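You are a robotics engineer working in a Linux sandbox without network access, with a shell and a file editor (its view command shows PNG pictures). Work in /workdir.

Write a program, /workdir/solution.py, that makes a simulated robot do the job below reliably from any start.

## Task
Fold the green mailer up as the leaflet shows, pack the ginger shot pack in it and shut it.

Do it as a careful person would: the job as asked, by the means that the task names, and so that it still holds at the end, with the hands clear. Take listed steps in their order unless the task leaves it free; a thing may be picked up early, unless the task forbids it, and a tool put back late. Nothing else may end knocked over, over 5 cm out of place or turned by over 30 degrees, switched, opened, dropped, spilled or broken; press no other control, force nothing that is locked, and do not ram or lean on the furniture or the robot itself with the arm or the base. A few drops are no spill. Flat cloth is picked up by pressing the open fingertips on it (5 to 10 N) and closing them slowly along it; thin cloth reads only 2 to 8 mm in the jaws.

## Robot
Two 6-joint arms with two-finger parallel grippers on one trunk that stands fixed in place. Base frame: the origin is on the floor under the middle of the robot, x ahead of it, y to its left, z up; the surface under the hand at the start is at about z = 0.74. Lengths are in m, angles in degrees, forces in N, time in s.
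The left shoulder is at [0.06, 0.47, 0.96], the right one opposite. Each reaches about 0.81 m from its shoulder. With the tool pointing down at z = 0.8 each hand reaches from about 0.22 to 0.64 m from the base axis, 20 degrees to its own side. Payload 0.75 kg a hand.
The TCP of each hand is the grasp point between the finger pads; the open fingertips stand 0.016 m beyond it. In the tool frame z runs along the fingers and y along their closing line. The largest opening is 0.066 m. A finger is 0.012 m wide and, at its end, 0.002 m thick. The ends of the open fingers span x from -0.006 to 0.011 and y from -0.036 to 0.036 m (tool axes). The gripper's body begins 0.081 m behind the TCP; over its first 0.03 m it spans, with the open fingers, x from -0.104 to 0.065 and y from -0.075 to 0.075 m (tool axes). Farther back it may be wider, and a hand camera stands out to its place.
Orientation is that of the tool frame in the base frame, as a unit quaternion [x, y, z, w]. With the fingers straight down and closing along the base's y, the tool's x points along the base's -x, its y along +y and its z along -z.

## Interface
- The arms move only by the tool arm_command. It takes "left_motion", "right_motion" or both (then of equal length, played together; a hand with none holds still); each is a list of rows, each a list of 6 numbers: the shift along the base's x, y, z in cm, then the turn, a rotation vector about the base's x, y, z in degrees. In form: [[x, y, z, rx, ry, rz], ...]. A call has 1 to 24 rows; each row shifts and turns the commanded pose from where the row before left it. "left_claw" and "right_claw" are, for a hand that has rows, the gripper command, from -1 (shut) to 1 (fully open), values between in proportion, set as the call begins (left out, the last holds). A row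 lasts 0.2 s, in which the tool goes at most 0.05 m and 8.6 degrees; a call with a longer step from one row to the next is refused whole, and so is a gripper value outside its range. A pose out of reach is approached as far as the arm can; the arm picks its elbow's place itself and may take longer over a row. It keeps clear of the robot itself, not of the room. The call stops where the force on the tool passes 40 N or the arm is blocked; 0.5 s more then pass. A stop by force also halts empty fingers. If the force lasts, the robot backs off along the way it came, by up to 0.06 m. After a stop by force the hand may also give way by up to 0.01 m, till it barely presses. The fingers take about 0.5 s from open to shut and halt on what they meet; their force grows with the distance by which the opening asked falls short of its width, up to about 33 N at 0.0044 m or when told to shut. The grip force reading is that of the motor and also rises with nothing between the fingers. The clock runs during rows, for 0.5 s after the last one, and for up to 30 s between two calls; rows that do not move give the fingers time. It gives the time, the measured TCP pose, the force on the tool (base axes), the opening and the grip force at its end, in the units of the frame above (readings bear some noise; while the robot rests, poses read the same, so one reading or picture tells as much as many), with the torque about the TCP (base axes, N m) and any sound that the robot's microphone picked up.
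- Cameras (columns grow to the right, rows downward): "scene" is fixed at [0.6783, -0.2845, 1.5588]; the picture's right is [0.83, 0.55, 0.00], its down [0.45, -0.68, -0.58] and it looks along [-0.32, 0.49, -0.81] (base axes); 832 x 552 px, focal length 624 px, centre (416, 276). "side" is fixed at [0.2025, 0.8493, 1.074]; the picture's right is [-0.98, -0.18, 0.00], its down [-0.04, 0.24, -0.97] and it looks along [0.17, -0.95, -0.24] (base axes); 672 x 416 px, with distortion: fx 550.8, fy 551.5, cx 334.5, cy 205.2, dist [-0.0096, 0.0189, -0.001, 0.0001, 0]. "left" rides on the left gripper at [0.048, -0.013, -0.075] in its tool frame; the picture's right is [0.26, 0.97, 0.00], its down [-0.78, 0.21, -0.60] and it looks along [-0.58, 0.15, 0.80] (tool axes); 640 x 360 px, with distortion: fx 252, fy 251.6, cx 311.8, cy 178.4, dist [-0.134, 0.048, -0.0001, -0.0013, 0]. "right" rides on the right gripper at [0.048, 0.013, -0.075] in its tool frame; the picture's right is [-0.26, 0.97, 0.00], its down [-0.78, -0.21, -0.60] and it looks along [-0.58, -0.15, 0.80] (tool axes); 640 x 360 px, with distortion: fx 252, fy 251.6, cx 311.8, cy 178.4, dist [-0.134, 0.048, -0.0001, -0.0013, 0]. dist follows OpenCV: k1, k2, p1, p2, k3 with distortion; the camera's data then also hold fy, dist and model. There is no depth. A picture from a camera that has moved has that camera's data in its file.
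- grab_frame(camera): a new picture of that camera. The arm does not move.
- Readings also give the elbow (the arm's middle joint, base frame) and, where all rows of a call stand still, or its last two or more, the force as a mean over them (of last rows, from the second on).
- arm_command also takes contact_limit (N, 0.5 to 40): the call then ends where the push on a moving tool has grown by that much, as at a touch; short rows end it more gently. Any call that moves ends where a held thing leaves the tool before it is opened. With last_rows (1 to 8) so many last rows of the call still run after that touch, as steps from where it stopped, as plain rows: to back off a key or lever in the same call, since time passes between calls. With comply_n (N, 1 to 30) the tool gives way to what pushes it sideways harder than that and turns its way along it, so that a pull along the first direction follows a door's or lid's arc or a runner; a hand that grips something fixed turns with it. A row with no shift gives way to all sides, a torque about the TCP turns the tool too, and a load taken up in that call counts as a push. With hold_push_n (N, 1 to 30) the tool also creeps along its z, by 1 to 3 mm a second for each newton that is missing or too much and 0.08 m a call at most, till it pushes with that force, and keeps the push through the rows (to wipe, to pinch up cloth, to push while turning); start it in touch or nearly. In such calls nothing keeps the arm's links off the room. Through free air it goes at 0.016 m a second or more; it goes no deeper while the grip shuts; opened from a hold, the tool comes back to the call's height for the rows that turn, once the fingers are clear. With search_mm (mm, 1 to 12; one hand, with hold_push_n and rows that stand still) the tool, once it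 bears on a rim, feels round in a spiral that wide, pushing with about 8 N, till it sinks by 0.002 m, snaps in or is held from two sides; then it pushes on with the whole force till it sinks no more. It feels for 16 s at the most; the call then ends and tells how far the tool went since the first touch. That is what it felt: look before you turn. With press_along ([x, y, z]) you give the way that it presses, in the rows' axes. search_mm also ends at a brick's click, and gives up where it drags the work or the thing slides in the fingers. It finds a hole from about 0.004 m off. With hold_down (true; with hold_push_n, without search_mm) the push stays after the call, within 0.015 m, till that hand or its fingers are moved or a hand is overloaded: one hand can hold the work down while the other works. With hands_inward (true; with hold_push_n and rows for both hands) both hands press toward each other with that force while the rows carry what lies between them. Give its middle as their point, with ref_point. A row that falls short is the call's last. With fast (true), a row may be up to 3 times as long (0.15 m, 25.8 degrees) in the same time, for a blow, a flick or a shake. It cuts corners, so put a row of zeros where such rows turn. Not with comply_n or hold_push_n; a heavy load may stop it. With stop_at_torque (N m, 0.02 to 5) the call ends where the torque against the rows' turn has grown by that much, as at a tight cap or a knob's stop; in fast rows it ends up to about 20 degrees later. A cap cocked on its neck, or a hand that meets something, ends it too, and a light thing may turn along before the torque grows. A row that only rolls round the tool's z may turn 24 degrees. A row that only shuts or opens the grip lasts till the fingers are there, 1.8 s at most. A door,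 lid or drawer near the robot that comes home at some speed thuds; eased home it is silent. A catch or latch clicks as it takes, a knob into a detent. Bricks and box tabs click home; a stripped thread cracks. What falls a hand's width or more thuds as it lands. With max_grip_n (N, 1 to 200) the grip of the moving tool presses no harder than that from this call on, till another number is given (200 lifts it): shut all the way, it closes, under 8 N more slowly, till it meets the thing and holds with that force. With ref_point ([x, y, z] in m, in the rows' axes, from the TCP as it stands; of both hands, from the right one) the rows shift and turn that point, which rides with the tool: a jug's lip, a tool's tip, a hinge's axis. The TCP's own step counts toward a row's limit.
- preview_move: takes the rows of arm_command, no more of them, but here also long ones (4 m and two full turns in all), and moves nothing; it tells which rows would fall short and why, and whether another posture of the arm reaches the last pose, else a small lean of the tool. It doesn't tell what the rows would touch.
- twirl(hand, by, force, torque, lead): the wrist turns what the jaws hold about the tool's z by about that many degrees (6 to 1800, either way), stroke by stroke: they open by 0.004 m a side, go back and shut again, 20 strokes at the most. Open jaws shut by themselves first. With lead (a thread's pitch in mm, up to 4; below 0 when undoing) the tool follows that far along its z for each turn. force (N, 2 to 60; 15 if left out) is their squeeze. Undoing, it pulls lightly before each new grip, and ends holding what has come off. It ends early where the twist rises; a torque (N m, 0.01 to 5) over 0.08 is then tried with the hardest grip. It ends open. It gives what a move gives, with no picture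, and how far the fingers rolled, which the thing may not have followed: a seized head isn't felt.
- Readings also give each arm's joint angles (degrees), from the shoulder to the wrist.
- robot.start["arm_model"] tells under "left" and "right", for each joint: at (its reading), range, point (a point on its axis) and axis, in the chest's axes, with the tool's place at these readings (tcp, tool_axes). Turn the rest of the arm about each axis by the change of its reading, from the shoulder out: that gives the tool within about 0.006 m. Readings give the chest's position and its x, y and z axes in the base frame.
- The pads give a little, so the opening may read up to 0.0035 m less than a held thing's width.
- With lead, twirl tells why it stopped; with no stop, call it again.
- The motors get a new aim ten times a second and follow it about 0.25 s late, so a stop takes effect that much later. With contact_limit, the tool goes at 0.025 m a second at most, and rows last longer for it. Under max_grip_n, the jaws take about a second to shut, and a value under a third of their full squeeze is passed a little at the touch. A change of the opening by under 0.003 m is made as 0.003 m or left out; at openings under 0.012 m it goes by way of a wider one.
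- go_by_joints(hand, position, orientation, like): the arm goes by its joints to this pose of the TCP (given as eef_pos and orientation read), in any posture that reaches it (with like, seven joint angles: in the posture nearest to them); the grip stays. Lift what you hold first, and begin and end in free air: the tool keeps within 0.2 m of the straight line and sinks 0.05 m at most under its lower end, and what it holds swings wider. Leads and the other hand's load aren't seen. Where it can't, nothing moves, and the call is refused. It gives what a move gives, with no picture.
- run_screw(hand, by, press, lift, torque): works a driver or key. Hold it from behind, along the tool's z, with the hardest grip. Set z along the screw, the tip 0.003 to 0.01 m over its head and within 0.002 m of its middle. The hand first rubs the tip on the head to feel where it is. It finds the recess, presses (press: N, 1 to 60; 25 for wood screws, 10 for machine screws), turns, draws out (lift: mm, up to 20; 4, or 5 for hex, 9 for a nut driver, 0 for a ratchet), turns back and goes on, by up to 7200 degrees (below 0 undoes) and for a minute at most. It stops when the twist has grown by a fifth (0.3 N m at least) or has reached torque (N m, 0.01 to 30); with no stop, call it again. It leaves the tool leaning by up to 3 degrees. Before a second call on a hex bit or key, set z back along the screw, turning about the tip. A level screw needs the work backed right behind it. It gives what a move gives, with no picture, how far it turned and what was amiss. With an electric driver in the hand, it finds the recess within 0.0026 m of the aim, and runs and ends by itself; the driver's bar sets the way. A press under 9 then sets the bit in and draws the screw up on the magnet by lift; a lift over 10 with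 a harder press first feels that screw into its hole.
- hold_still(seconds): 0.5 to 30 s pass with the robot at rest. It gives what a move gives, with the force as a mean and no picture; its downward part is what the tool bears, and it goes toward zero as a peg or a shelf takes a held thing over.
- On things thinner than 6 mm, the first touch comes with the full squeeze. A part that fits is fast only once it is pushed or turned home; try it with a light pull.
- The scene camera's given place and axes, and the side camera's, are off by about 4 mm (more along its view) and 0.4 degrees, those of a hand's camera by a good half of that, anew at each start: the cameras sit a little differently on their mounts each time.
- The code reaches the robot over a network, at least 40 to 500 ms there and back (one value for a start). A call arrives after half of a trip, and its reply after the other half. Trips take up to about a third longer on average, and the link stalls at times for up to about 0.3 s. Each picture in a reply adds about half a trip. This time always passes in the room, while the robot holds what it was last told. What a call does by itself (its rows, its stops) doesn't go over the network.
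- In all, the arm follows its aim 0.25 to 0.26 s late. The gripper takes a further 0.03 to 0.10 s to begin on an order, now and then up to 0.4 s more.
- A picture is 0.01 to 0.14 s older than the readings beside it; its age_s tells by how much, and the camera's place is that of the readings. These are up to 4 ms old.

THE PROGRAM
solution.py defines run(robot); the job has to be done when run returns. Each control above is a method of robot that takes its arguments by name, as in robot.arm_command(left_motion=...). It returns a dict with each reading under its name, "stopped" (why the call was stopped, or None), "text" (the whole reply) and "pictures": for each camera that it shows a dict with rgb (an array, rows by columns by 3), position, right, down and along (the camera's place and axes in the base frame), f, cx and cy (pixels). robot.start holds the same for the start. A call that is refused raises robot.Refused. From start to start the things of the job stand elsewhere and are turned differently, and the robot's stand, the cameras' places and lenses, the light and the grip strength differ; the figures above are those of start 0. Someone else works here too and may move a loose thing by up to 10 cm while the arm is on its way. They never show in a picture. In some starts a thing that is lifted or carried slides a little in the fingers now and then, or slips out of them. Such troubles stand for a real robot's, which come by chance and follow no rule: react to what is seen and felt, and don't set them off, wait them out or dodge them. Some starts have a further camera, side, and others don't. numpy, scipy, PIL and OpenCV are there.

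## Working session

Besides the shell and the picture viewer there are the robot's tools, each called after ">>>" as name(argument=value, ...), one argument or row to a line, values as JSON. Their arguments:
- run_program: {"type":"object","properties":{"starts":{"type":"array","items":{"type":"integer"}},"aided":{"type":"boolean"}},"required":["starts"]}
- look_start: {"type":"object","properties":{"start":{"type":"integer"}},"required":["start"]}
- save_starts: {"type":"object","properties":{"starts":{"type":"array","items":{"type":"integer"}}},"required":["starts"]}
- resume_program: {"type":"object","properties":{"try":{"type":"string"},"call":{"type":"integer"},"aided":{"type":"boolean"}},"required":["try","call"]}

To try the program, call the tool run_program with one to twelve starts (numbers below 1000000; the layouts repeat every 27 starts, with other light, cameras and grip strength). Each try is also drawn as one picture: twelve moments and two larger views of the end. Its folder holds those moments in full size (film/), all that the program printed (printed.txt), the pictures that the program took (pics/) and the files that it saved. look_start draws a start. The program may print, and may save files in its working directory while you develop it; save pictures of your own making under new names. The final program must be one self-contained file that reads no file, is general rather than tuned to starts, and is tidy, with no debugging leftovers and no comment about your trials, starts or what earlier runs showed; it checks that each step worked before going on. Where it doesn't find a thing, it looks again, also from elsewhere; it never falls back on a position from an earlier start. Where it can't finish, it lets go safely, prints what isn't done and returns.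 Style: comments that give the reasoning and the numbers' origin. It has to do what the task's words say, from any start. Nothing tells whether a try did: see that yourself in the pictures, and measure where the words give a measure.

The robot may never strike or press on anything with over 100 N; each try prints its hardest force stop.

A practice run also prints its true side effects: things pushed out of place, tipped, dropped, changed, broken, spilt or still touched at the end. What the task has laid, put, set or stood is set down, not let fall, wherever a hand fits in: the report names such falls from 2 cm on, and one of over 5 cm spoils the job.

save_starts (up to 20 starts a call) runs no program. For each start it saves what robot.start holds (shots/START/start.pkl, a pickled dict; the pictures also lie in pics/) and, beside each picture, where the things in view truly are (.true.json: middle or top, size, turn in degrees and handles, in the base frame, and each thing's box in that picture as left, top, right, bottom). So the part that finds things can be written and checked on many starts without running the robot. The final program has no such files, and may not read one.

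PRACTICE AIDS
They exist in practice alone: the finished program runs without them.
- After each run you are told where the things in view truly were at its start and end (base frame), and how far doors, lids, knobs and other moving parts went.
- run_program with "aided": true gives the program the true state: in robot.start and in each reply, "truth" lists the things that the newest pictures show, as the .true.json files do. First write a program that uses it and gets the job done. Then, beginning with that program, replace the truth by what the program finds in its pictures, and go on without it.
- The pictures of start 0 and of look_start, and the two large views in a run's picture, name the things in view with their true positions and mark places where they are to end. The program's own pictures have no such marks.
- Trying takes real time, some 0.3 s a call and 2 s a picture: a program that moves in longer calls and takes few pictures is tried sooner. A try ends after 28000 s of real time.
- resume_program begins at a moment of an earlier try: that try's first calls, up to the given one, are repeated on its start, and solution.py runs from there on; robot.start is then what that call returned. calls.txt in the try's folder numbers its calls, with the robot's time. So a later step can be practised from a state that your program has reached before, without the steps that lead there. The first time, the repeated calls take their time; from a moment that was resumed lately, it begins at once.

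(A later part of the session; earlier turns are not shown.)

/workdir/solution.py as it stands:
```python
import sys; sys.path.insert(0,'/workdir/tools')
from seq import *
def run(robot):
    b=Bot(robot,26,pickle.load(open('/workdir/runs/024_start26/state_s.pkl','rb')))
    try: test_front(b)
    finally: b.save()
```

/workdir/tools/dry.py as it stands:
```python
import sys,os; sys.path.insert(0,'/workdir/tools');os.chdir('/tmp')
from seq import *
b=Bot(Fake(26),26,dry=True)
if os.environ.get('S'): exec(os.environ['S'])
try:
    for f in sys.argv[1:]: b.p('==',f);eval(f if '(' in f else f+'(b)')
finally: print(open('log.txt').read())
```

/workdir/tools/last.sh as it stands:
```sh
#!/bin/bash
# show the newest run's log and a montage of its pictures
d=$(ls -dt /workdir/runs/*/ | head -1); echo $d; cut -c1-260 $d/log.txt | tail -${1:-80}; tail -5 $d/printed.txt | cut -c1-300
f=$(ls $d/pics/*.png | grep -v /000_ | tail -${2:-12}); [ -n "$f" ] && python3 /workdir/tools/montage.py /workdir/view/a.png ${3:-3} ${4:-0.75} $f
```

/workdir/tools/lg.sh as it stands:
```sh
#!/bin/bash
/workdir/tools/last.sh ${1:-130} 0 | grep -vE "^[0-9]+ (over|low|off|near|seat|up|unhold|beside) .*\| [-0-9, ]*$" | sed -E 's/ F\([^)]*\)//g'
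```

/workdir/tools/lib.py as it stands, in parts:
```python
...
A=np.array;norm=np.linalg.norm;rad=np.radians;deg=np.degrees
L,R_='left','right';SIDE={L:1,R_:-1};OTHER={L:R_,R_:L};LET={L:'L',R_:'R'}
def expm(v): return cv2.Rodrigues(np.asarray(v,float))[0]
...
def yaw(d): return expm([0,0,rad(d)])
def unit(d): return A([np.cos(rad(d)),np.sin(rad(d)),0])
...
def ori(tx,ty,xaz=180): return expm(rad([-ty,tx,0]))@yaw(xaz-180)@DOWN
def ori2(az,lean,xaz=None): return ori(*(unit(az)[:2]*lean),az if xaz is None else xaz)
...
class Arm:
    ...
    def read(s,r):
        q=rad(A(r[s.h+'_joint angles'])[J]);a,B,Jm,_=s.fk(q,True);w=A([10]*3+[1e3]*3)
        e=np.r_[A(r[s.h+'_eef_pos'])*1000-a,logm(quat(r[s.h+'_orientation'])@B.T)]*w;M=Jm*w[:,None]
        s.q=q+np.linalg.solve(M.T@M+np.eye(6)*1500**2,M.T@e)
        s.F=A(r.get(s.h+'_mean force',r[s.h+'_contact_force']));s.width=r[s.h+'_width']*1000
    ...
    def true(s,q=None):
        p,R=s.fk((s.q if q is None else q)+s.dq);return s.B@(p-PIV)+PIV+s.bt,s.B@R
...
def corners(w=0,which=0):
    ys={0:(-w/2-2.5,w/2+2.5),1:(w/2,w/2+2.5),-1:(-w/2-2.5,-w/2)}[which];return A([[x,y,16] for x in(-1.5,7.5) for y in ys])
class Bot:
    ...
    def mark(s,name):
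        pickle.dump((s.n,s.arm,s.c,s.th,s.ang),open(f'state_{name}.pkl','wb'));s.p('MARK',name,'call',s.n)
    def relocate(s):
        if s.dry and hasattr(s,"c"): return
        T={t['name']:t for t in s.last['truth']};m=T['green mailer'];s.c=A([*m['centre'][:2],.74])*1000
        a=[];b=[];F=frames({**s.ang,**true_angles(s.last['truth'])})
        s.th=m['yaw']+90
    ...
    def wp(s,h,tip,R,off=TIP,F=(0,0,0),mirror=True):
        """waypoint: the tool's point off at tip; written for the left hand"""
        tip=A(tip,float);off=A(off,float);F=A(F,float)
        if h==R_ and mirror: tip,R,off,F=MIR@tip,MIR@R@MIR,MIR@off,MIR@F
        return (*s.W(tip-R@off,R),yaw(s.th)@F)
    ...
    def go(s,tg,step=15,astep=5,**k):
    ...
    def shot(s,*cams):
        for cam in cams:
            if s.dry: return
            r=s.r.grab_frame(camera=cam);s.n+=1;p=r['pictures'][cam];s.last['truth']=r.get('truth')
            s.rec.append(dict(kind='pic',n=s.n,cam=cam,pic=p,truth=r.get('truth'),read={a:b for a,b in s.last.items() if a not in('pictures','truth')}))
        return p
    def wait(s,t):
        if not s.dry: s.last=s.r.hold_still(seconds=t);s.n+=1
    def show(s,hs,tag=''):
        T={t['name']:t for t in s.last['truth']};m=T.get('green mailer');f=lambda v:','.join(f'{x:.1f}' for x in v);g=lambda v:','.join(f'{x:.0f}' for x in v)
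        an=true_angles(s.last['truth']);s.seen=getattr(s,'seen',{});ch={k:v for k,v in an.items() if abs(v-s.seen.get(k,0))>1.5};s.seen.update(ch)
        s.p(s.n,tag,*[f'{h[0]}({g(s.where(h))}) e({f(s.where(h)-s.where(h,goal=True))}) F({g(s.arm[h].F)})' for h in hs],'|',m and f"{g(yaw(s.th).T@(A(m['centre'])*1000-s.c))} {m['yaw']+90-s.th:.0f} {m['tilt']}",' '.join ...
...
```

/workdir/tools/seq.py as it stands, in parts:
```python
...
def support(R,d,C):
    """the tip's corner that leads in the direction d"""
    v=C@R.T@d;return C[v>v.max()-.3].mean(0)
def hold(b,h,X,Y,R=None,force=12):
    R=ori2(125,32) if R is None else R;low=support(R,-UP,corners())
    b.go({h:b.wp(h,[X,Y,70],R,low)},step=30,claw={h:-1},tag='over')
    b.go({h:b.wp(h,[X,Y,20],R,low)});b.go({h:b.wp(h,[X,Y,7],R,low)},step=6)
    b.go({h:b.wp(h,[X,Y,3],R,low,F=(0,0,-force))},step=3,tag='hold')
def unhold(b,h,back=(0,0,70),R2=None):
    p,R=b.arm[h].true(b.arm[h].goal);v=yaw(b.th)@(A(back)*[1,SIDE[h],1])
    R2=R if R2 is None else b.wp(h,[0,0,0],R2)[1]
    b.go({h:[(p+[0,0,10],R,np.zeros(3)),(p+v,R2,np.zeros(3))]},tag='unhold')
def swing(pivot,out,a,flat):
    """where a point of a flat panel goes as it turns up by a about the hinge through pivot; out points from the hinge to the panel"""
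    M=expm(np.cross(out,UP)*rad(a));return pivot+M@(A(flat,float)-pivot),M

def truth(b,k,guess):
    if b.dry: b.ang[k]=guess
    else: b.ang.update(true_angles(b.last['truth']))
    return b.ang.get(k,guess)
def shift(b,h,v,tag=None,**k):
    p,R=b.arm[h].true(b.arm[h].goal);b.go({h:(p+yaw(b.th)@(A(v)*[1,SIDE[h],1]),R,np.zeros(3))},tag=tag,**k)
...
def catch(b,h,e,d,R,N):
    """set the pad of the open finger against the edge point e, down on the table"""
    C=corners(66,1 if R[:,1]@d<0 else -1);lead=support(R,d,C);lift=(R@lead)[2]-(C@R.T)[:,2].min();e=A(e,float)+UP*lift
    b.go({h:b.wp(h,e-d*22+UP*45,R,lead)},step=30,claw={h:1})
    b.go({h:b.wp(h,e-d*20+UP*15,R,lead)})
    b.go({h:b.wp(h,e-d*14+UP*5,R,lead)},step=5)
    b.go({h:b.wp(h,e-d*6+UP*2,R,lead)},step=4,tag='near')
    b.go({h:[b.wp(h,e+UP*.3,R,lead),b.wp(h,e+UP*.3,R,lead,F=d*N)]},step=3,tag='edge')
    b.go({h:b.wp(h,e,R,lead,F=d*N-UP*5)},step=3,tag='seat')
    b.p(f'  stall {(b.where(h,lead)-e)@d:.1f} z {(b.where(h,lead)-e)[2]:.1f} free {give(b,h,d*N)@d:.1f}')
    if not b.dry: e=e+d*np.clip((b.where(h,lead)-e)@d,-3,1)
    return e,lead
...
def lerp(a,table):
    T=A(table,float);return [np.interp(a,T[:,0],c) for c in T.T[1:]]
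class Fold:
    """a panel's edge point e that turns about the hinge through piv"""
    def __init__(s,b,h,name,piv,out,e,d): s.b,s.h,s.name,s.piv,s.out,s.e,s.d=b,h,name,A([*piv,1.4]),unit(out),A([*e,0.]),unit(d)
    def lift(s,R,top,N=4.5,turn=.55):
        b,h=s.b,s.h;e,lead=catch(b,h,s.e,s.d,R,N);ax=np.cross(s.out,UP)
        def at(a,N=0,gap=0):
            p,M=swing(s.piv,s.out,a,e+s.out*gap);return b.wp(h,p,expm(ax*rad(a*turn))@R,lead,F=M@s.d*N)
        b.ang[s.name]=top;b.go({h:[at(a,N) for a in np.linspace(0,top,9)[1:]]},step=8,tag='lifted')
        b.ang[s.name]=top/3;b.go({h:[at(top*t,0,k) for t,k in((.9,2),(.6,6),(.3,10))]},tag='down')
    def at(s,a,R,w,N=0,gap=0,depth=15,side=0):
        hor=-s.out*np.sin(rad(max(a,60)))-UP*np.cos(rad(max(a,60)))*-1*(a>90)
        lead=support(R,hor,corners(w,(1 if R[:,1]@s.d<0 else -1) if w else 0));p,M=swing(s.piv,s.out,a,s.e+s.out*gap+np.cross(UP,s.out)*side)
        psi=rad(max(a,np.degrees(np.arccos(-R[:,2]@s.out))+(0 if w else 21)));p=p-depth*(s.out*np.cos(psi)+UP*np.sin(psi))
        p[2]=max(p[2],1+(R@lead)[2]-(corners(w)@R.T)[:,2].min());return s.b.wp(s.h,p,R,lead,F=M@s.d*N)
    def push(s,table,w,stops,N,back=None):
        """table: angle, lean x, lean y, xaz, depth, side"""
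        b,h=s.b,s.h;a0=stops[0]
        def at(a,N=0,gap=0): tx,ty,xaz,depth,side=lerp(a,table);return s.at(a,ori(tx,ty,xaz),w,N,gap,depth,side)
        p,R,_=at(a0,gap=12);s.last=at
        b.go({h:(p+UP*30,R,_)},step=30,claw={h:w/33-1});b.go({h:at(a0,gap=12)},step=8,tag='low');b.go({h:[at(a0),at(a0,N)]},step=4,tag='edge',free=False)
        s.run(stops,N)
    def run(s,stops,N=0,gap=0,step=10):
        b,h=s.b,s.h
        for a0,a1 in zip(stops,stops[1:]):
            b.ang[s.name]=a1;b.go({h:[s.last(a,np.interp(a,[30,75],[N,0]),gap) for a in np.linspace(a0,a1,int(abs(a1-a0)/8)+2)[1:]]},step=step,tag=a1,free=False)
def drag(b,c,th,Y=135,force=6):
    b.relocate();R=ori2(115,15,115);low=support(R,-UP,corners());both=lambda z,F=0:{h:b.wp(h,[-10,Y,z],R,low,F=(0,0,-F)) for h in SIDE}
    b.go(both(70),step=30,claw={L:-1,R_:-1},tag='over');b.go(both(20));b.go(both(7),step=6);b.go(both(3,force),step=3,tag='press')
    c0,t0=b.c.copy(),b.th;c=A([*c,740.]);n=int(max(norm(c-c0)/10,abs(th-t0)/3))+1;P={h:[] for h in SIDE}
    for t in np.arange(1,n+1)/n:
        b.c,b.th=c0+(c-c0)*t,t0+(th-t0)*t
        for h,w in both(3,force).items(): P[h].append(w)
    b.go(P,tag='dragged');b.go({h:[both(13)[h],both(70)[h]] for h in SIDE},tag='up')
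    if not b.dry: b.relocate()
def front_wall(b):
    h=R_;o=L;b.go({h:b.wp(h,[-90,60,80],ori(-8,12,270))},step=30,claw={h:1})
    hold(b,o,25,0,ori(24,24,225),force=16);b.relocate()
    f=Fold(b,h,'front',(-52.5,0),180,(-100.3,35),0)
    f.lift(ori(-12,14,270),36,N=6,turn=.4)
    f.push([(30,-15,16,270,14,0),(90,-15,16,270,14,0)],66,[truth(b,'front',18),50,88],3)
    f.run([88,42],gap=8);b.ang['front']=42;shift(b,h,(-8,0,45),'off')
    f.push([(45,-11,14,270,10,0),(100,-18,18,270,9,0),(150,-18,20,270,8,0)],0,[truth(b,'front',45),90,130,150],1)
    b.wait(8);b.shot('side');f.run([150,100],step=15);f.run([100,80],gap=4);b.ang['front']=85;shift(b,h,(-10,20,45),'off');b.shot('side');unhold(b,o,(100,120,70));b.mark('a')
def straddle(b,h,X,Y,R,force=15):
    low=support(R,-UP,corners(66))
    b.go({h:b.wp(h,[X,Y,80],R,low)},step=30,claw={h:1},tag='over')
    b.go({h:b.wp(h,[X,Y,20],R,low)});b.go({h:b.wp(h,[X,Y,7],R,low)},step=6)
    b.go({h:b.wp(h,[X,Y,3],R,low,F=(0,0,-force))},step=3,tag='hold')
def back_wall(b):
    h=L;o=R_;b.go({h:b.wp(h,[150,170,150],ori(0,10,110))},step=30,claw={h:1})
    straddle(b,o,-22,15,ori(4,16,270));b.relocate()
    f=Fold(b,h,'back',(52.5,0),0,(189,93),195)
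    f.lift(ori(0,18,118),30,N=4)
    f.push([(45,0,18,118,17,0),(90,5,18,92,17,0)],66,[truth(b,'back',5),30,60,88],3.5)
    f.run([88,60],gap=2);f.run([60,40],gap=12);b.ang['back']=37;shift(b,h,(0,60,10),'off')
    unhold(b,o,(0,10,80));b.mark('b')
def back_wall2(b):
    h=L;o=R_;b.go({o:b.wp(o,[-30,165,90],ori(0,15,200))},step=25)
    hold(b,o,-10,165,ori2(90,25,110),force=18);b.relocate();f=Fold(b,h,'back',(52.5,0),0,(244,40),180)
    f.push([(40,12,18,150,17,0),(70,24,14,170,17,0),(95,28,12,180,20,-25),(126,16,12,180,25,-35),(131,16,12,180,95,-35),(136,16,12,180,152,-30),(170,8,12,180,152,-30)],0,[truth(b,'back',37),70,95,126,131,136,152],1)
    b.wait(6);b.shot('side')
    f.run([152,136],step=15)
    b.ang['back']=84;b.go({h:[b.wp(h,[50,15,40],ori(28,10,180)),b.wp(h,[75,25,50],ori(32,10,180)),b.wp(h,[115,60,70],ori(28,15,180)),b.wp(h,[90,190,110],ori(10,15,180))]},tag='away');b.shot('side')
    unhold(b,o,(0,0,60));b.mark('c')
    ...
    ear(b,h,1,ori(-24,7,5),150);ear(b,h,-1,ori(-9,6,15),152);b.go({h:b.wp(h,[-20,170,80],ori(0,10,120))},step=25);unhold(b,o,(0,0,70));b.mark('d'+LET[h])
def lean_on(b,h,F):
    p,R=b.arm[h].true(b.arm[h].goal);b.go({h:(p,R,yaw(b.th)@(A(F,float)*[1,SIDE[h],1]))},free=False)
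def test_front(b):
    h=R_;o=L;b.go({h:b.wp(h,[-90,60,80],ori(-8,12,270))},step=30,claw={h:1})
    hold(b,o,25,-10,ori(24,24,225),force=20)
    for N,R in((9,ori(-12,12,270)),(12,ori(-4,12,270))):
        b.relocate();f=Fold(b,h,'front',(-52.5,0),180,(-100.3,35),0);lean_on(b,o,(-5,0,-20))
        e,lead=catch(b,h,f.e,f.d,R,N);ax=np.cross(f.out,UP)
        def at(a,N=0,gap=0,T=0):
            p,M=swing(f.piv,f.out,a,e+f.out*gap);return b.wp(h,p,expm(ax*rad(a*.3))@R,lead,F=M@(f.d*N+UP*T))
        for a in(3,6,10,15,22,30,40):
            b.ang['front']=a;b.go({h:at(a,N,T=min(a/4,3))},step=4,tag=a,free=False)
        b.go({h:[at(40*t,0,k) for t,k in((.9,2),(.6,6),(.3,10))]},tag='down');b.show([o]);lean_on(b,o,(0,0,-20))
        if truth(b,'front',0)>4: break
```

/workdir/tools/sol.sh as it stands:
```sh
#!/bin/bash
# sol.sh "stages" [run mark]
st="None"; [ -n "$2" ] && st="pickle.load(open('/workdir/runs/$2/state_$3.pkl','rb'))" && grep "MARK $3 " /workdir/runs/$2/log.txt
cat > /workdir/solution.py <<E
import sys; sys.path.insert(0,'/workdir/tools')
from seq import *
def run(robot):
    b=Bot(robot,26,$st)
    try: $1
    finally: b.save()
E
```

```bash
cd /workdir; cat $(ls -d runs/* | tail -1)/log.txt
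```

```text
9 over l(23,-14,74) e(0.2,-1.6,1.8) F(-4,2,1) | 0,0,2 0 0 
12 hold l(24,-13,6) e(1.3,-0.1,0.7) F(-0,2,22) | 0,0,1 0 0 
17 near r(-74,37,10) e(0.2,1.0,-0.6) F(-3,-4,1) | 0,0,1 0 0 
18 edge r(-68,36,9) e(-0.2,0.7,0.2) F(-11,-8,1) | 0,0,1 0 0 
19 seat r(-68,36,8) e(0.0,0.7,0.1) F(-10,-8,8) | 0,0,1 0 0 
  stall 0.0 z 0.3 free 13.8
20 3 r(-68,36,10) e(-0.1,0.8,-0.5) F(-11,-6,-0) | 0,0,1 0 0 front=2
21 6 r(-68,37,12) e(-0.2,1.0,0.1) F(-10,-8,-0) | 0,0,1 0 0 front=6
22 10 r(-67,36,15) e(-0.2,0.7,0.2) F(-10,-6,-2) | 0,0,1 0 0 front=10
23 15 r(-54,44,21) e(11.6,7.9,3.0) F(-3,-4,-0) | 0,0,1 0 0 front=0
24 22 r(-50,44,27) e(13.6,8.0,4.6) F(-3,-5,0) | 0,0,1 0 0 
25 30 r(-48,45,31) e(12.6,9.2,3.7) F(-3,-5,1) | 0,0,1 0 0 
26 40 r(-45,46,33) e(11.4,9.9,1.3) F(-4,-5,1) | 0,0,1 0 0 
27 down r(-78,37,15) e(-1.1,1.3,-2.8) F(3,5,-2) | 0,0,1 0 0 
27  l(24,-13,6) e(1.3,-0.4,0.8) F(2,6,22) | 0,0,1 0 0 
33 near r(-74,36,6) e(-0.2,0.3,0.5) F(-3,-6,2) | 0,0,1 0 0 
34 edge r(-67,35,4) e(-0.0,0.2,0.5) F(-15,-11,3) | 0,0,1 0 0 
35 seat r(-67,36,4) e(0.2,0.3,0.7) F(-15,-11,8) | 0,0,1 0 0 
  stall 0.2 z 0.8 free 19.2
36 3 r(-67,36,5) e(-0.1,0.3,-0.9) F(-14,-10,1) | 0,0,1 0 0 
37 6 r(-67,36,7) e(0.0,0.5,-0.6) F(-14,-10,-0) | 0,0,1 0 0 front=4
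38 10 r(-66,36,9) e(-0.0,0.5,-0.5) F(-16,-10,1) | 0,0,1 0 0 front=8
39 15 r(-66,36,11) e(0.0,1.0,-2.0) F(-14,-12,-0) | 1,-0,1 0 0 front=11
40 22 r(-64,37,14) e(-0.4,1.6,-3.4) F(-15,-10,-1) | 1,-0,2 1 0 front=17
41 30 r(-63,37,16) e(-1.6,2.0,-6.0) F(-15,-10,-1) | 1,-0,1 1 0 front=21
42 40 r(-60,37,20) e(-3.7,1.8,-7.4) F(-16,-11,2) | 1,-0,1 1 0 front=29
43 down r(-74,35,11) e(1.9,-0.1,-1.9) F(3,6,-2) | 1,-0,1 1 0 front=10
43  l(25,-14,6) e(2.6,-0.9,0.5) F(2,6,22) | 1,-0,1 1 0 
```

```bash
cd /workdir; python3 - <<'E'
s=open('tools/seq.py').read()
s=s[:s.index('def lean_on(b,h,F):')]
a=s.index('class Fold:');z=s.index('def drag(')
new='''def lean_on(b,h,F):
    p,R=b.arm[h].true(b.arm[h].goal);b.go({h:(p,R,yaw(b.th)@(A(F,float)*[1,SIDE[h],1]))},free=False)
class Fold:
    """a panel's edge point e that turns about the hinge through piv; T: the force that bends it there"""
    def __init__(s,b,h,name,piv,out,e,d,T): s.b,s.h,s.name,s.piv,s.out,s.e,s.d,s.T=b,h,name,A([*piv,1.4]),unit(out),A([*e,0.]),unit(d),T
    def lift(s,R,top,N,turn=.55):
        b,h=s.b,s.h;e,lead=catch(b,h,s.e,s.d,R,N);ax=np.cross(s.out,UP)
        def at(a,k=1,gap=0):
            p,M=swing(s.piv,s.out,a,e+s.out*gap);return b.wp(h,p,expm(ax*rad(a*turn))@R,lead,F=M@(s.d*N+UP*s.T*min(1,a/15))*k)
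        b.ang[s.name]=top;b.go({h:[at(a) for a in np.linspace(0,top,9)[1:]]},step=8,tag='lifted')
        b.ang[s.name]=top/3;b.go({h:[at(top*t,0,k) for t,k in((.9,2),(.6,6),(.3,10))]},tag='down')
    def at(s,a,R,w,k=0,gap=0,depth=15,side=0):
        hor=-s.out*np.sin(rad(max(a,60)))-UP*np.cos(rad(max(a,60)))*-1*(a>90)
        lead=support(R,hor,corners(w,(1 if R[:,1]@s.d<0 else -1) if w else 0));p,M=swing(s.piv,s.out,a,s.e+s.out*gap+np.cross(UP,s.out)*side)
        face=deg(np.arccos(-R[:,2]@s.out))+(0 if w else 21);psi=rad(max(a,face));p=p-depth*(s.out*np.cos(psi)+UP*np.sin(psi))
        p[2]=max(p[2],1+(R@lead)[2]-(corners(w)@R.T)[:,2].min())
        return s.b.wp(s.h,p,R,lead,F=M@(UP+s.d*np.tan(rad(np.clip(face-a,0,50))))*s.T*k)
    def push(s,table,w,stops):
        """table: angle, lean x, lean y, xaz, depth, side"""
        b,h=s.b,s.h;a0=stops[0]
        def at(a,k=0,gap=0): tx,ty,xaz,depth,side=lerp(a,table);return s.at(a,ori(tx,ty,xaz),w,k,gap,depth,side)
        p,R,_=at(a0,gap=12);s.last=at
        b.go({h:(p+UP*30,R,_)},step=30,claw={h:w/33-1});b.go({h:at(a0,gap=12)},step=8,tag='low');b.go({h:[at(a0),at(a0,.6)]},step=4,tag='edge',free=False)
        s.run(stops,1)
    def run(s,stops,k=0,gap=0,step=10):
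        b,h=s.b,s.h
        for a0,a1 in zip(stops,stops[1:]):
            b.ang[s.name]=a1;b.go({h:[s.last(a,k,gap) for a in np.linspace(a0,a1,int(abs(a1-a0)/8)+2)[1:]]},step=step,tag=a1,free=False)
'''
s=s[:a]+new+s[z:]
a=s.index('def front_wall(b):');z=s.index('def straddle(')
s=s[:a]+'''def front_wall(b):
    h=R_;o=L;b.go({h:b.wp(h,[-90,60,80],ori(-8,12,270))},step=30,claw={h:1})
    hold(b,o,25,0,ori(26,24,225),force=22);b.relocate();lean_on(b,o,(-6,0,-22))
    f=Fold(b,h,'front',(-52.5,0),180,(-100.3,35),0,5)
    f.lift(ori(-8,14,270),32,N=14,turn=0);lean_on(b,o,(-3,0,-20))
    f.push([(20,-20,14,270,7,0),(45,-20,14,270,8,0),(80,-18,16,270,12,0),(110,-18,18,270,10,0),(150,-18,20,270,9,0)],26,[truth(b,'front',10),25,45,70,100,130,148])
    b.wait(8);b.shot('side');f.run([148,100],step=15);f.run([100,80],gap=4);b.ang['front']=85;shift(b,h,(-5,20,45),'off');b.shot('side');unhold(b,o,(100,120,70));b.mark('a')
'''+s[z:]
s=s.replace("(189,93),195)","(189,93),195,1.8)").replace("[truth(b,'back',5),30,60,88],3.5)","[truth(b,'back',5),30,60,88])").replace("f.lift(ori(0,18,118),30,N=4)","f.lift(ori(0,18,118),30,N=5)")
s=s.replace("(244,40),180)","(244,40),180,1.2)").replace("70,95,126,131,136,152],1)","70,95,126,131,136,152])").replace("force=6):","force=11):")
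open('tools/seq.py','w').write(s)
E
cat > tools/chk.sh <<'E'
#!/bin/bash
python3 /workdir/tools/dry.py "$@" 2>&1 | cut -c1-130 | awk '/^==|Error|Far|File/{print;next}{for(i=1;i<NF;i++){if(($i=="hands"&&$(i+1)<22)||($i=="minx"&&$(i+1)<190)||($i=="reach"&&$(i+1)>565)||($i=="wrist"&&$(i+1)<15)||($i=="table"&&$(i+1)<15)||($i~/^[lr]:[a-zA-Z]*$/&&$(i+1)<8)){print;break}}}'
E
chmod +x tools/chk.sh; tools/chk.sh "drag(b,(348,100),28)" front_wall back_wall back_wall2;  tools/sol.sh "drag(b,(348,100),28);b.mark('s');front_wall(b);back_wall(b);back_wall2(b)"
```

```text
== drag(b,(348,100),28)
== front_wall
None r 3 table 72 hands 58 reach 482 wrist 25 minx 182 l:back* 21 r:front* 39 -0 25 131
low r 4 table 50 hands 76 reach 451 wrist 21 minx 176 l:back* 21 r:front* 31 -1 21 132
edge r 5 table 48 hands 67 reach 460 wrist 22 minx 180 l:back* 21 r:front* 22 0 22 130
25 r 2 table 54 hands 66 reach 463 wrist 23 minx 188 l:back* 21 r:front* 22 1 24 129
== back_wall
over r 5 table 134 hands 157 reach 567 wrist 43 minx 999 l:bearL* 189 r:front* 70 19 72 118
== back_wall2
```

```bash
cd /workdir; python3 - <<'E'
s=open('tools/seq.py').read()
s=s.replace("def drag(b,c,th,Y=135,force=11):","def drag(b,c,th,X=15,Y=112,force=11):").replace("b.wp(h,[-10,Y,z],R,low","b.wp(h,[X,Y,z],R,low")
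open('tools/seq.py','w').write(s)
E
tools/chk.sh "drag(b,(348,105),38)" front_wall back_wall back_wall2;python3 tools/dry.py "drag(b,(348,105),38)" | tail -5;  tools/sol.sh "drag(b,(348,105),38);b.mark('s');front_wall(b);back_wall(b);back_wall2(b)"
```

```text
== drag(b,(348,105),38)
dragged l r 14 table 61 hands 40 reach 589 wrist 19 minx 207 l:back* 32 r:topR* 32 -26 19 46 16 67 -57
up l r 7 table 64 hands 40 reach 592 wrist 20 minx 207 l:topL* 36 r:topR* 36 -17 31 36 15 75 -55
== front_wall
None r 31 table 126 hands 42 reach 588 wrist 51 minx 318 l:topL* 99 r:innerR* 93 14 51 104
== back_wall
over r 5 table 134 hands 157 reach 580 wrist 48 minx 999 l:bearL* 189 r:front* 70 19 79 108
None r 4 table 76 hands 162 reach 578 wrist 72 minx 264 l:bearL* 189 r:front 29 20 72 106
None r 3 table 63 hands 185 reach 575 wrist 70 minx 264 l:bearL* 189 r:front 16 20 70 105
hold r 4 table 59 hands 188 reach 575 wrist 70 minx 253 l:bearL* 189 r:front 12 20 70 105
unhold r 9 table 61 hands 130 reach 577 wrist 70 minx 261 l:wingL* 62 r:front 15 19 78 107
== back_wall2
None r 15 table 140 hands 132 reach 575 wrist 75 minx 999 l:wingL* 62 r:front* 70 18 75 22
over r 19 table 117 hands 206 reach 575 wrist 72 minx 435 l:wingL* 62 r:fearR* 88 28 77 -73
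None r 4 table 67 hands 207 reach 574 wrist 72 minx 395 l:wingL* 62 r:innerR* 44 29 72 -75
None r 3 table 54 hands 209 reach 573 wrist 71 minx 388 l:wingL* 62 r:innerR* 31 29 71 -76
hold r 5 table 50 hands 211 reach 573 wrist 70 minx 385 l:wingL* 62 r:innerR* 27 29 70 -76
unhold r 9 table 52 hands 248 reach 574 wrist 70 minx 388 l:wingL* 72 r:wingR 24 28 76 -73
None l r 3 table 65 hands 40 reach 465 wrist 31 minx 277 l:topL* 36 r:topR* 36 9 31 -38 7 35 -13
press l r 3 table 61 hands 40 reach 465 wrist 30 minx 277 l:topL* 32 r:topR* 32 10 30 -38 7 34 -13
dragged l r 14 table 61 hands 40 reach 589 wrist 19 minx 207 l:back* 32 r:topR* 32 -26 19 46 16 67 -57
up l r 7 table 64 hands 40 reach 592 wrist 20 minx 207 l:topL* 36 r:topR* 36 -17 31 36 15 75 -55
```

```bash
cd /workdir; sed -i 's/def drag(b,c,th,X=15,Y=112,force=11):/def drag(b,c,th,X=0,Y=120,force=11):/; s/R=ori2(115,15,115);low/R=ori2(115,18,115);low/' tools/seq.py
tools/chk.sh "drag(b,(350,80),35)" front_wall back_wall back_wall2;  tools/sol.sh "drag(b,(350,80),35);b.mark('s');front_wall(b);back_wall(b);back_wall2(b)"
```

```text
== drag(b,(350,80),35)
== front_wall
== back_wall
== back_wall2
```

>>> run_program(
  starts=[26],
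  aided=true,
)

```text
start 26: the program ran to its end; ended at 202 s after 82 calls; force stops 0; side effects: none; picture: runs/026_start26/film.png
truly, at the start (base frame, m): green mailer middle [0.358, 0.054, 0.741], turned -93.0 degrees; ginger shot pack middle [0.537, -0.212, 0.758], turned 97.0 degrees; green mailer inside top [0.362, 0.054, 0.743], turned -93.0 degrees; kale wad middle [0.481, -0.35, 0.764], turned -85.0 degrees; pineapple cube middle [0.41, -0.375, 0.764], turned -111.0 degrees; green mailer right inner wall middle [0.35, -0.112, 0.741], turned to 0.0 degrees (shut 90.0, open 0.0); green mailer right wall top middle [0.351, -0.085, 0.741], turned to 0.0 degrees (shut 90.0, open 0.0); kale wad middle [0.477, -0.407, 0.764], turned -98.0 degrees; pineapple cube middle [0.405, -0.435, 0.764], turned -97.0 degrees; green mailer right back ear middle [0.428, -0.057, 0.741], turned to 0.0 degrees (shut 90.0, open 0.0); green mailer right outer wall middle [0.353, -0.058, 0.741], turned to 0.0 degrees (shut 90.0, open 0.0); green mailer front wall middle [0.282, 0.058, 0.741], turned to 0.0 degrees (shut 90.0, open 0.0); small chopping board middle [0.445, -0.435, 0.746], turned -90.0 degrees; green mailer left front ear middle [0.288, 0.165, 0.741], turned to -0.0 degrees (shut 90.0, open 0.0); green mailer right lid wing middle [0.506, -0.047, 0.741], turned to 0.0 degrees (shut 90.0, open 0.0); green mailer right front ear middle [0.278, -0.05, 0.741], turned to -0.0 degrees (shut 90.0, open 0.0)
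truly, at the end (base frame, m): green mailer middle [0.369, 0.088, 0.741], turned -63.0 degrees; ginger shot pack middle [0.537, -0.212, 0.758], turned 97.0 degrees; green mailer inside top [0.373, 0.089, 0.743], turned -63.0 degrees; green mailer right inner wall middle [0.446, -0.06, 0.741], turned to 0.1 degrees (shut 90.0, open 0.0); green mailer right wall top middle [0.434, -0.036, 0.742], turned to -0.1 degrees (shut 90.0, open 0.0); green mailer right outer wall middle [0.421, -0.012, 0.742], turned to 0.0 degrees (shut 90.0, open 0.0); green mailer right back ear middle [0.469, 0.018, 0.764], turned to -1.3 degrees (shut 90.0, open 0.0); green mailer right lid wing middle [0.473, 0.035, 0.841], turned to 0.0 degrees (shut 90.0, open 0.0); green mailer left lid wing middle [0.386, 0.202, 0.841], turned to 1.4 degrees (shut 90.0, open 0.0); green mailer right front ear middle [0.352, -0.042, 0.742], turned to 1.2 degrees (shut 90.0, open 0.0); green mailer left back ear middle [0.37, 0.209, 0.764], turned to -1.3 degrees (shut 90.0, open 0.0); green mailer left inner wall middle [0.292, 0.236, 0.742], turned to -0.0 degrees (shut 90.0, open 0.0); green mailer left wall top middle [0.305, 0.212, 0.742], turned to 0.2 degrees (shut 90.0, open 0.0); green mailer left outer wall middle [0.317, 0.187, 0.742], turned to 0.0 degrees (shut 90.0, open 0.0); green mailer lid middle [0.429, 0.119, 0.839], turned to 1.2 degrees (shut 90.0, open 0.0); green mailer back wall middle [0.419, 0.114, 0.765], turned to 80.6 degrees (shut 90.0, open 0.0)
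truly, parts that move: green mailer right inner wall turns from 90 (shut) to 0 (open) degrees: 0 at the start, 0 to 0.3 on the way, 0.1 at the end; green mailer right wall top turns from 90 (shut) to 0 (open) degrees: 0 at the start, -0.3 to 0.2 on the way, -0.1 at the end; green mailer right back ear turns from 90 (shut) to 0 (open) degrees: 0 at the start, -6.2 to 0 on the way, -1.3 at the end; green mailer right outer wall turns from 90 (shut) to 0 (open) degrees: 0 at the start, 0 to 0.8 on the way, 0 at the end; green mailer front wall turns from 90 (shut) to 0 (open) degrees: 0 at the start, 0 to 0.2 on the way, 0.1 at the end; green mailer left front ear turns from 90 (shut) to 0 (open) degrees: -0 at the start, -0 to -0 on the way, 0 at the end; green mailer right lid wing turns from 90 (shut) to 0 (open) degrees: 0 at the start, 0 to 0 on the way, 0 at the end; green mailer right front ear turns from 90 (shut) to 0 (open) degrees: -0 at the start, -0 to 1.2 on the way, 1.2 at the end
```

```bash
cd /workdir; tools/lg.sh
```

```text
/workdir/runs/026_start26/
4 press l(1,118,4) e(-0.3,1.4,-0.1) r(1,116,5) e(-0.5,0.1,0.5) | 0,0,1 0 0 
5 dragged l(-0,119,4) e(-1.8,2.9,-0.9) r(-1,115,5) e(-2.6,-1.5,1.0) | 21,-1,2 -11 0 
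MARK s call 6
12 hold l(23,-1,6) e(0.7,1.8,0.9) | -0,-1,1 0 0 
18 edge r(-67,36,6) e(0.4,0.6,0.1) | 0,0,1 1 0 
  stall 0.5 z 0.3 free 19.4
20 lifted r(-43,49,35) e(17.1,13.1,4.4) | 5,-1,1 3 0 
21 down r(-74,34,18) e(1.8,-1.2,2.5) | 5,-1,1 3 0 
25 edge r(-83,35,8) e(2.9,4.0,1.1) | 5,-2,1 3 0 
26 25 r(-75,36,23) e(6.8,4.4,4.4) | 5,-2,1 3 0 
27 45 r(-68,36,35) e(4.9,4.7,3.3) | 5,-2,1 3 0 
28 70 r(-49,37,43) e(5.4,5.8,2.6) | 5,-2,1 3 0 
29 100 r(-33,38,41) e(2.7,6.4,-2.0) | 5,-2,1 3 0 
30 130 r(-17,38,32) e(0.3,6.6,-5.2) | 5,-2,1 3 0 
31 148 r(-10,37,22) e(-1.8,6.0,-7.0) | 5,-2,1 3 0 
34 100 r(-36,32,43) e(-0.7,0.4,-1.0) | 5,-2,1 3 0 
35 80 r(-49,33,45) e(-0.3,1.5,-0.7) | 5,-2,1 3 0 
MARK a call 38
44 hold r(-59,12,7) e(-1.1,1.4,-0.1) | 3,-0,1 3 0 
49 edge l(163,75,7) e(1.2,0.3,-0.0) | 0,0,1 0 0 
  stall -1.0 z 0.5 free 8.0
51 lifted l(144,77,63) e(-0.4,1.9,-4.4) | 0,0,1 1 0 back=19 lid=13 wingL=6
52 down l(168,73,27) e(-2.6,-2.1,-0.1) | 0,0,1 1 0 back=3 lid=-1 wingL=0
55 edge l(161,75,7) e(-0.4,0.9,-0.8) | 0,0,1 1 0 
56 30 l(148,76,59) e(3.7,1.4,1.1) | 0,0,1 1 0 back=17 lid=10 wingL=5
57 60 l(93,79,109) e(1.4,0.4,1.9) | 0,0,1 1 0 back=48 lid=13 wingL=7
58 88 l(26,87,125) e(-0.0,-0.0,-0.4) | 0,0,1 1 0 back=81 lid=10 wingL=3
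59 60 l(94,79,108) e(1.2,0.2,-1.2) | 0,0,1 1 0 back=55 lid=4
60 40 l(138,75,85) e(-1.7,0.5,0.1) | 0,0,1 1 0 back=36 lid=1 wingL=2
MARK b call 62
67 hold r(-11,162,6) e(-0.5,1.1,0.9) | -2,-1,2 1 0 
70 edge l(215,39,93) e(-2.1,-0.6,-1.4) | 0,0,2 0 0 
71 70 l(123,39,159) e(-0.1,-2.1,-2.3) | 0,0,3 0 1 back=65 lid=5
72 95 l(42,12,172) e(-0.7,-0.8,0.9) | 0,0,2 0 0 back=90 lid=8
73 126 l(-41,1,135) e(-1.5,-0.9,-1.4) | 0,0,2 0 0 back=121
74 131 l(-9,2,75) e(-3.7,-0.8,0.1) | 0,0,2 0 0 back=129 lid=6
75 136 l(25,3,34) e(-4.8,-4.6,5.0) | 0,0,1 0 0 back=136 lid=2
76 152 l(27,3,30) e(4.0,-4.8,9.0) | 0,0,1 0 0 back=138 bearL=-4 bearR=-4
79 136 l(30,4,31) e(0.7,-3.7,2.3) | 0,0,2 0 0 back=134 bearL=-1 bearR=-1
80 away l(90,188,109) e(0.2,-2.2,-1.1) | 0,0,2 0 0 back=81
MARK c call 82
```

```bash
cd /workdir; sed -n 1,12p runs/026_start26/log.txt; cat >> tools/seq.py <<'E'
def test_drag(b):
    h=L;b.go({R_:b.wp(R_,[0,200,150],ori(0,10,180))},step=30)
    for w,R,v in((0,ori2(115,18,115),(0,1)),(0,ori(0,0,115),(0,-1)),(66,ori(6,0,90),(0,1)),(66,ori(6,18,90),(0,-1))):
        b.relocate();low=support(R,-UP,corners(w));P=A([45,0,0.]);v=A([*v,0])
        b.go({h:b.wp(h,P+UP*50,R,low)},step=30,claw={h:w/33-1});b.go({h:b.wp(h,P+UP*8,R,low)});b.go({h:b.wp(h,P+UP*3,R,low,F=(0,0,-10))},step=3,tag='press')
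        for k in(10,30,50): b.go({h:b.wp(h,P+UP*3+v*k,R,low,F=(0,0,-10))},step=8,tag=k)
        b.go({h:b.wp(h,P+UP*50+v*k,R,low)},tag='up')
E
tools/chk.sh test_drag; tools/sol.sh "test_drag(b)"
```

```text
1 over l(2,117,67) e(0.6,0.5,-4.5) F(-1,0,2) r(2,118,69) e(0.3,2.2,-2.8) F(-2,-3,0) | 0,0,1 0 0 
4 press l(1,118,4) e(-0.3,1.4,-0.1) F(-1,4,20) r(1,116,5) e(-0.5,0.1,0.5) F(-2,-3,18) | 0,0,1 0 0 
5 dragged l(-0,119,4) e(-1.8,2.9,-0.9) F(3,-2,-2) r(-1,115,5) e(-2.6,-1.5,1.0) F(-8,-8,14) | 21,-1,2 -11 0 
6 up l(-2,113,76) e(-4.0,-2.7,5.0) F(1,-0,-4) r(4,115,73) e(2.2,-1.1,1.3) F(-0,-0,-2) | 21,-1,1 -11 0 
MARK s call 6
9 over l(24,-4,73) e(1.7,-1.4,0.2) F(-2,1,1) | 0,0,1 0 0 
12 hold l(23,-1,6) e(0.7,1.8,0.9) F(-2,6,23) | -0,-1,1 0 0 
17 near r(-75,36,7) e(-0.9,0.8,-1.0) F(-3,-4,1) | 0,0,1 0 0 
18 edge r(-67,36,6) e(0.4,0.6,0.1) F(-15,-12,2) | 0,0,1 1 0 
19 seat r(-67,36,6) e(0.5,0.7,0.2) F(-15,-11,8) | 0,0,1 1 0 
  stall 0.5 z 0.3 free 19.4
20 lifted r(-43,49,35) e(17.1,13.1,4.4) F(-2,-1,-2) | 5,-1,1 3 0 
== test_drag
30 l 3 table 69 hands 60 reach 574 wrist 70 minx 320 l:base* 37 r:innerR* 184 -4 73 -14
50 l 3 table 69 hands 40 reach 590 wrist 75 minx 319 l:back* 37 r:innerR* 184 -4 79 -13
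up l 4 table 81 hands 35 reach 592 wrist 80 minx 319 l:back* 48 r:innerR* 184 -4 84 -13
None l 6 table 116 hands 13 reach 583 wrist 75 minx 320 l:back* 82 r:innerR* 184 0 75 -42
```

>>> run_program(
  starts=[26],
  aided=true,
)

```text
start 26: the program ran to its end; ended at 52 s after 29 calls; force stops 0; side effects: none; picture: runs/027_start26/film.png
truly, at the start (base frame, m): green mailer middle [0.358, 0.054, 0.741], turned -93.0 degrees; ginger shot pack middle [0.537, -0.212, 0.758], turned 97.0 degrees; green mailer inside top [0.362, 0.054, 0.743], turned -93.0 degrees; kale wad middle [0.481, -0.35, 0.764], turned -85.0 degrees; pineapple cube middle [0.41, -0.375, 0.764], turned -111.0 degrees; green mailer right inner wall middle [0.35, -0.112, 0.741], turned to 0.0 degrees (shut 90.0, open 0.0); green mailer right wall top middle [0.351, -0.085, 0.741], turned to 0.0 degrees (shut 90.0, open 0.0); kale wad middle [0.477, -0.407, 0.764], turned -98.0 degrees; pineapple cube middle [0.405, -0.435, 0.764], turned -97.0 degrees; green mailer right back ear middle [0.428, -0.057, 0.741], turned to 0.0 degrees (shut 90.0, open 0.0); green mailer right outer wall middle [0.353, -0.058, 0.741], turned to 0.0 degrees (shut 90.0, open 0.0); green mailer front wall middle [0.282, 0.058, 0.741], turned to 0.0 degrees (shut 90.0, open 0.0); small chopping board middle [0.445, -0.435, 0.746], turned -90.0 degrees; green mailer left front ear middle [0.288, 0.165, 0.741], turned to -0.0 degrees (shut 90.0, open 0.0); green mailer right lid wing middle [0.506, -0.047, 0.741], turned to 0.0 degrees (shut 90.0, open 0.0); green mailer right front ear middle [0.278, -0.05, 0.741], turned to -0.0 degrees (shut 90.0, open 0.0)
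truly, at the end (base frame, m): green mailer middle [0.364, 0.04, 0.741], turned -92.0 degrees; ginger shot pack middle [0.537, -0.212, 0.758], turned 97.0 degrees; green mailer inside top [0.368, 0.04, 0.743], turned -92.0 degrees; green mailer back wall middle [0.441, 0.037, 0.742], turned to 0.0 degrees (shut 90.0, open 0.0); green mailer front wall middle [0.288, 0.044, 0.742], turned to 0.0 degrees (shut 90.0, open 0.0); green mailer right outer wall middle [0.359, -0.072, 0.742], turned to 0.0 degrees (shut 90.0, open 0.0); green mailer right back ear middle [0.435, -0.07, 0.742], turned to 0.0 degrees (shut 90.0, open 0.0); green mailer left outer wall middle [0.369, 0.153, 0.742], turned to 0.0 degrees (shut 90.0, open 0.0); green mailer right front ear middle [0.284, -0.064, 0.742], turned to 0.0 degrees (shut 90.0, open 0.0); green mailer right wall top middle [0.358, -0.099, 0.742], turned to -0.0 degrees (shut 90.0, open 0.0); green mailer left back ear middle [0.444, 0.145, 0.742], turned to 0.0 degrees (shut 90.0, open 0.0); green mailer right inner wall middle [0.357, -0.126, 0.742], turned to -0.0 degrees (shut 90.0, open 0.0); green mailer left front ear middle [0.293, 0.151, 0.742], turned to 0.0 degrees (shut 90.0, open 0.0); green mailer lid middle [0.515, 0.034, 0.742], turned to -0.0 degrees (shut 90.0, open 0.0); green mailer left wall top middle [0.37, 0.18, 0.742], turned to -0.0 degrees (shut 90.0, open 0.0); green mailer right lid wing middle [0.513, -0.06, 0.742], turned to 0.0 degrees (shut 90.0, open 0.0)
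truly, parts that move: green mailer right inner wall turns from 90 (shut) to 0 (open) degrees: 0 at the start, 0 to 0 on the way, -0 at the end; green mailer right wall top turns from 90 (shut) to 0 (open) degrees: 0 at the start, 0 to 0 on the way, -0 at the end; green mailer right back ear turns from 90 (shut) to 0 (open) degrees: 0 at the start, 0 to 0 on the way, 0 at the end; green mailer right outer wall turns from 90 (shut) to 0 (open) degrees: 0 at the start, 0 to 0 on the way, 0 at the end; green mailer front wall turns from 90 (shut) to 0 (open) degrees: 0 at the start, 0 to 0 on the way, 0 at the end; green mailer left front ear turns from 90 (shut) to 0 (open) degrees: -0 at the start, -0 to -0 on the way, 0 at the end; green mailer right lid wing turns from 90 (shut) to 0 (open) degrees: 0 at the start, 0 to 0 on the way, 0 at the end; green mailer right front ear turns from 90 (shut) to 0 (open) degrees: -0 at the start, -0 to -0 on the way, 0 at the end
```

```bash
cd /workdir; cat $(ls -d runs/* | tail -1)/log.txt
```

```text
4 press l(47,-1,5) e(0.1,2.9,0.3) F(-4,5,19) | 0,0,1 0 0 
5 10 l(45,4,5) e(-2.0,-2.0,0.3) F(4,-6,2) | -1,5,1 0 0 
6 30 l(42,25,5) e(-4.4,-1.2,0.4) F(2,-3,6) | -3,22,1 0 0 
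7 50 l(43,44,5) e(-4.2,-2.6,0.3) F(1,-4,6) | -2,37,1 0 0 
8 up l(46,46,51) e(-0.4,0.0,0.0) F(-1,0,-2) | -2,38,2 0 0 
11 press l(43,1,3) e(-1.6,1.1,0.1) F(-1,1,15) | 0,0,1 0 0 
12 10 l(46,-3,3) e(0.6,7.0,-0.2) F(-4,8,13) | 2,-4,2 0 0 
13 30 l(48,-22,3) e(3.4,7.9,0.1) F(-4,9,13) | 5,-23,1 0 0 
14 50 l(49,-42,3) e(4.1,7.6,0.1) F(-3,9,12) | 6,-42,2 1 0 
15 up l(45,-49,48) e(-0.1,0.6,-2.3) F(0,1,-2) | 5,-43,2 1 0 
18 press l(9,1,7) e(-1.2,1.2,-0.1) F(-0,1,16) | 0,0,1 0 0 
19 10 l(7,8,6) e(-2.6,-1.9,-0.3) F(3,-7,3) | -0,6,1 -1 0 
20 30 l(7,28,6) e(-2.7,-1.9,-0.3) F(2,-6,3) | -1,23,1 -1 0 
21 50 l(7,47,6) e(-2.2,-2.8,-0.4) F(2,-6,3) | -0,39,1 -1 0 
22 up l(11,49,54) e(1.0,-0.6,0.5) F(-1,1,-2) | 1,39,2 -1 0 
25 press l(9,-2,8) e(-0.8,2.1,0.2) F(-4,6,17) | 0,0,1 0 0 
26 10 l(12,-9,8) e(2.7,5.0,0.2) F(-3,8,13) | 3,-7,1 0 0 
27 30 l(15,-27,8) e(5.3,6.4,0.1) F(-3,8,13) | 6,-26,1 0 0 
28 50 l(15,-48,8) e(5.4,5.8,0.2) F(-2,8,13) | 6,-46,1 1 0 
29 up l(9,-57,57) e(-1.1,-3.3,1.8) F(1,-2,-2) | 4,-48,1 1 0 
```

```bash
cd /workdir; python3 - <<'E'
s=open('tools/seq.py').read()
s=s[:s.index('def test_drag(b):')]
a=s.index("    b.go({h:b.wp(h,e-d*14+UP*5");z=s.index("    b.p(f'  stall")
s=s[:a]+'''    b.go({h:b.wp(h,e-d*14+UP*5,R,lead)},step=5)
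    b.go({h:b.wp(h,e-d*9,R,lead,F=-UP*6)},step=4,tag='near')
    b.go({h:[b.wp(h,e,R,lead,F=d*3-UP*6),b.wp(h,e,R,lead,F=d*N-UP*6)]},step=3,tag='edge')
'''+s[z:]
s+='''def test_front(b):
    h=R_;o=L;b.go({h:b.wp(h,[-90,60,80],ori(-8,12,270))},step=30,claw={h:1})
    hold(b,o,25,-10,ori(26,24,225),force=22)
    for N,R in((14,ori(-8,14,270)),(12,ori(-8,5,270)),(12,ori(-4,14,270))):
        b.relocate();f=Fold(b,h,'front',(-52.5,0),180,(-100.3,28),0,5);lean_on(b,o,(-6,0,-22))
        e,lead=catch(b,h,f.e,f.d,R,N);ax=np.cross(f.out,UP)
        def at(a,N=0,gap=0,T=0):
            p,M=swing(f.piv,f.out,a,e+f.out*gap);return b.wp(h,p,R,lead,F=M@(f.d*N+UP*T))
        for a in(4,8,12):
            b.ang['front']=a;b.go({h:at(a,N,T=min(a/3,5))},step=4,tag=a,free=False)
        b.go({h:[at(12*t,0,k) for t,k in((.9,2),(.6,6),(.3,10))]},tag='down');b.show([o]);lean_on(b,o,(0,0,-22))
'''
open('tools/seq.py','w').write(s)
E
tools/chk.sh "drag(b,(369,88),24)" test_front; tools/sol.sh "test_front(b)" 026_start26 s
```

```text
== drag(b,(369,88),24)
== test_front
edge r 7 table 63 hands 21 reach 530 wrist 50 minx 222 l:back* 21 r:front* 23 1 51 130
4 r 2 table 65 hands 20 reach 530 wrist 51 minx 229 l:back* 21 r:front* 28 1 51 130
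8 r 1 table 70 hands 18 reach 530 wrist 52 minx 230 l:back* 21 r:front* 33 1 52 130
12 r 1 table 73 hands 17 reach 531 wrist 52 minx 231 l:back* 21 r:front* 33 1 52 130
down r 6 table 67 hands 18 reach 530 wrist 50 minx 220 l:back* 21 r:front* 30 1 50 131
MARK s call 6
```

>>> resume_program(
  try="026_start26",
  call=6,
  aided=true,
)

```text
start 26: the program ran to its end; ended at 90 s after 39 calls; force stops 0; side effects: gift is still touched; picture: runs/028_start26/film.png
truly, at the start (base frame, m): green mailer middle [0.358, 0.054, 0.741], turned -93.0 degrees; ginger shot pack middle [0.537, -0.212, 0.758], turned 97.0 degrees; green mailer inside top [0.362, 0.054, 0.743], turned -93.0 degrees; kale wad middle [0.481, -0.35, 0.764], turned -85.0 degrees; pineapple cube middle [0.41, -0.375, 0.764], turned -111.0 degrees; green mailer right inner wall middle [0.35, -0.112, 0.741], turned to 0.0 degrees (shut 90.0, open 0.0); green mailer right wall top middle [0.351, -0.085, 0.741], turned to 0.0 degrees (shut 90.0, open 0.0); kale wad middle [0.477, -0.407, 0.764], turned -98.0 degrees; pineapple cube middle [0.405, -0.435, 0.764], turned -97.0 degrees; green mailer right back ear middle [0.428, -0.057, 0.741], turned to 0.0 degrees (shut 90.0, open 0.0); green mailer right outer wall middle [0.353, -0.058, 0.741], turned to 0.0 degrees (shut 90.0, open 0.0); green mailer front wall middle [0.282, 0.058, 0.741], turned to 0.0 degrees (shut 90.0, open 0.0); small chopping board middle [0.445, -0.435, 0.746], turned -90.0 degrees; green mailer left front ear middle [0.288, 0.165, 0.741], turned to -0.0 degrees (shut 90.0, open 0.0); green mailer right lid wing middle [0.506, -0.047, 0.741], turned to 0.0 degrees (shut 90.0, open 0.0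); green mailer right front ear middle [0.278, -0.05, 0.741], turned to -0.0 degrees (shut 90.0, open 0.0)
truly, at the end (base frame, m): green mailer middle [0.368, 0.09, 0.741], turned -65.0 degrees; ginger shot pack middle [0.537, -0.212, 0.758], turned 97.0 degrees; green mailer inside top [0.372, 0.091, 0.743], turned -65.0 degrees; green mailer front wall middle [0.299, 0.058, 0.742], turned to 0.6 degrees (shut 90.0, open 0.0); green mailer back wall middle [0.438, 0.121, 0.742], turned to 0.0 degrees (shut 90.0, open 0.0); green mailer right front ear middle [0.345, -0.04, 0.742], turned to 0.0 degrees (shut 90.0, open 0.0); green mailer right back ear middle [0.481, 0.023, 0.742], turned to 0.0 degrees (shut 90.0, open 0.0); green mailer right outer wall middle [0.415, -0.013, 0.742], turned to 0.0 degrees (shut 90.0, open 0.0); green mailer lid middle [0.506, 0.153, 0.742], turned to -0.0 degrees (shut 90.0, open 0.0); green mailer left back ear middle [0.392, 0.219, 0.742], turned to 0.0 degrees (shut 90.0, open 0.0); green mailer left outer wall middle [0.321, 0.192, 0.742], turned to 0.0 degrees (shut 90.0, open 0.0); green mailer right wall top middle [0.427, -0.038, 0.742], turned to 0.2 degrees (shut 90.0, open 0.0); green mailer left front ear middle [0.255, 0.156, 0.742], turned to 0.0 degrees (shut 90.0, open 0.0); green mailer left wall top middle [0.31, 0.217, 0.742], turned to 0.2 degrees (shut 90.0, open 0.0); green mailer right lid wing middle [0.546, 0.068, 0.742], turned to 0.0 degrees (shut 90.0, open 0.0); green mailer left lid wing middle [0.468, 0.239, 0.742], turned to 0.0 degrees (shut 90.0, open 0.0)
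truly, parts that move: green mailer right inner wall turns from 90 (shut) to 0 (open) degrees: 0 at the start, 0 to 0 on the way, -0 at the end; green mailer right wall top turns from 90 (shut) to 0 (open) degrees: 0 at the start, 0 to 0.2 on the way, 0.2 at the end; green mailer right back ear turns from 90 (shut) to 0 (open) degrees: 0 at the start, 0 to 0 on the way, 0 at the end; green mailer right outer wall turns from 90 (shut) to 0 (open) degrees: 0 at the start, 0 to 0 on the way, 0 at the end; green mailer front wall turns from 90 (shut) to 0 (open) degrees: 0 at the start, 0 to 8.4 on the way, 0.6 at the end; green mailer left front ear turns from 90 (shut) to 0 (open) degrees: -0 at the start, -0 to -0 on the way, 0 at the end; green mailer right lid wing turns from 90 (shut) to 0 (open) degrees: 0 at the start, 0 to 0 on the way, 0 at the end; green mailer right front ear turns from 90 (shut) to 0 (open) degrees: -0 at the start, -0 to -0 on the way, 0 at the end
```

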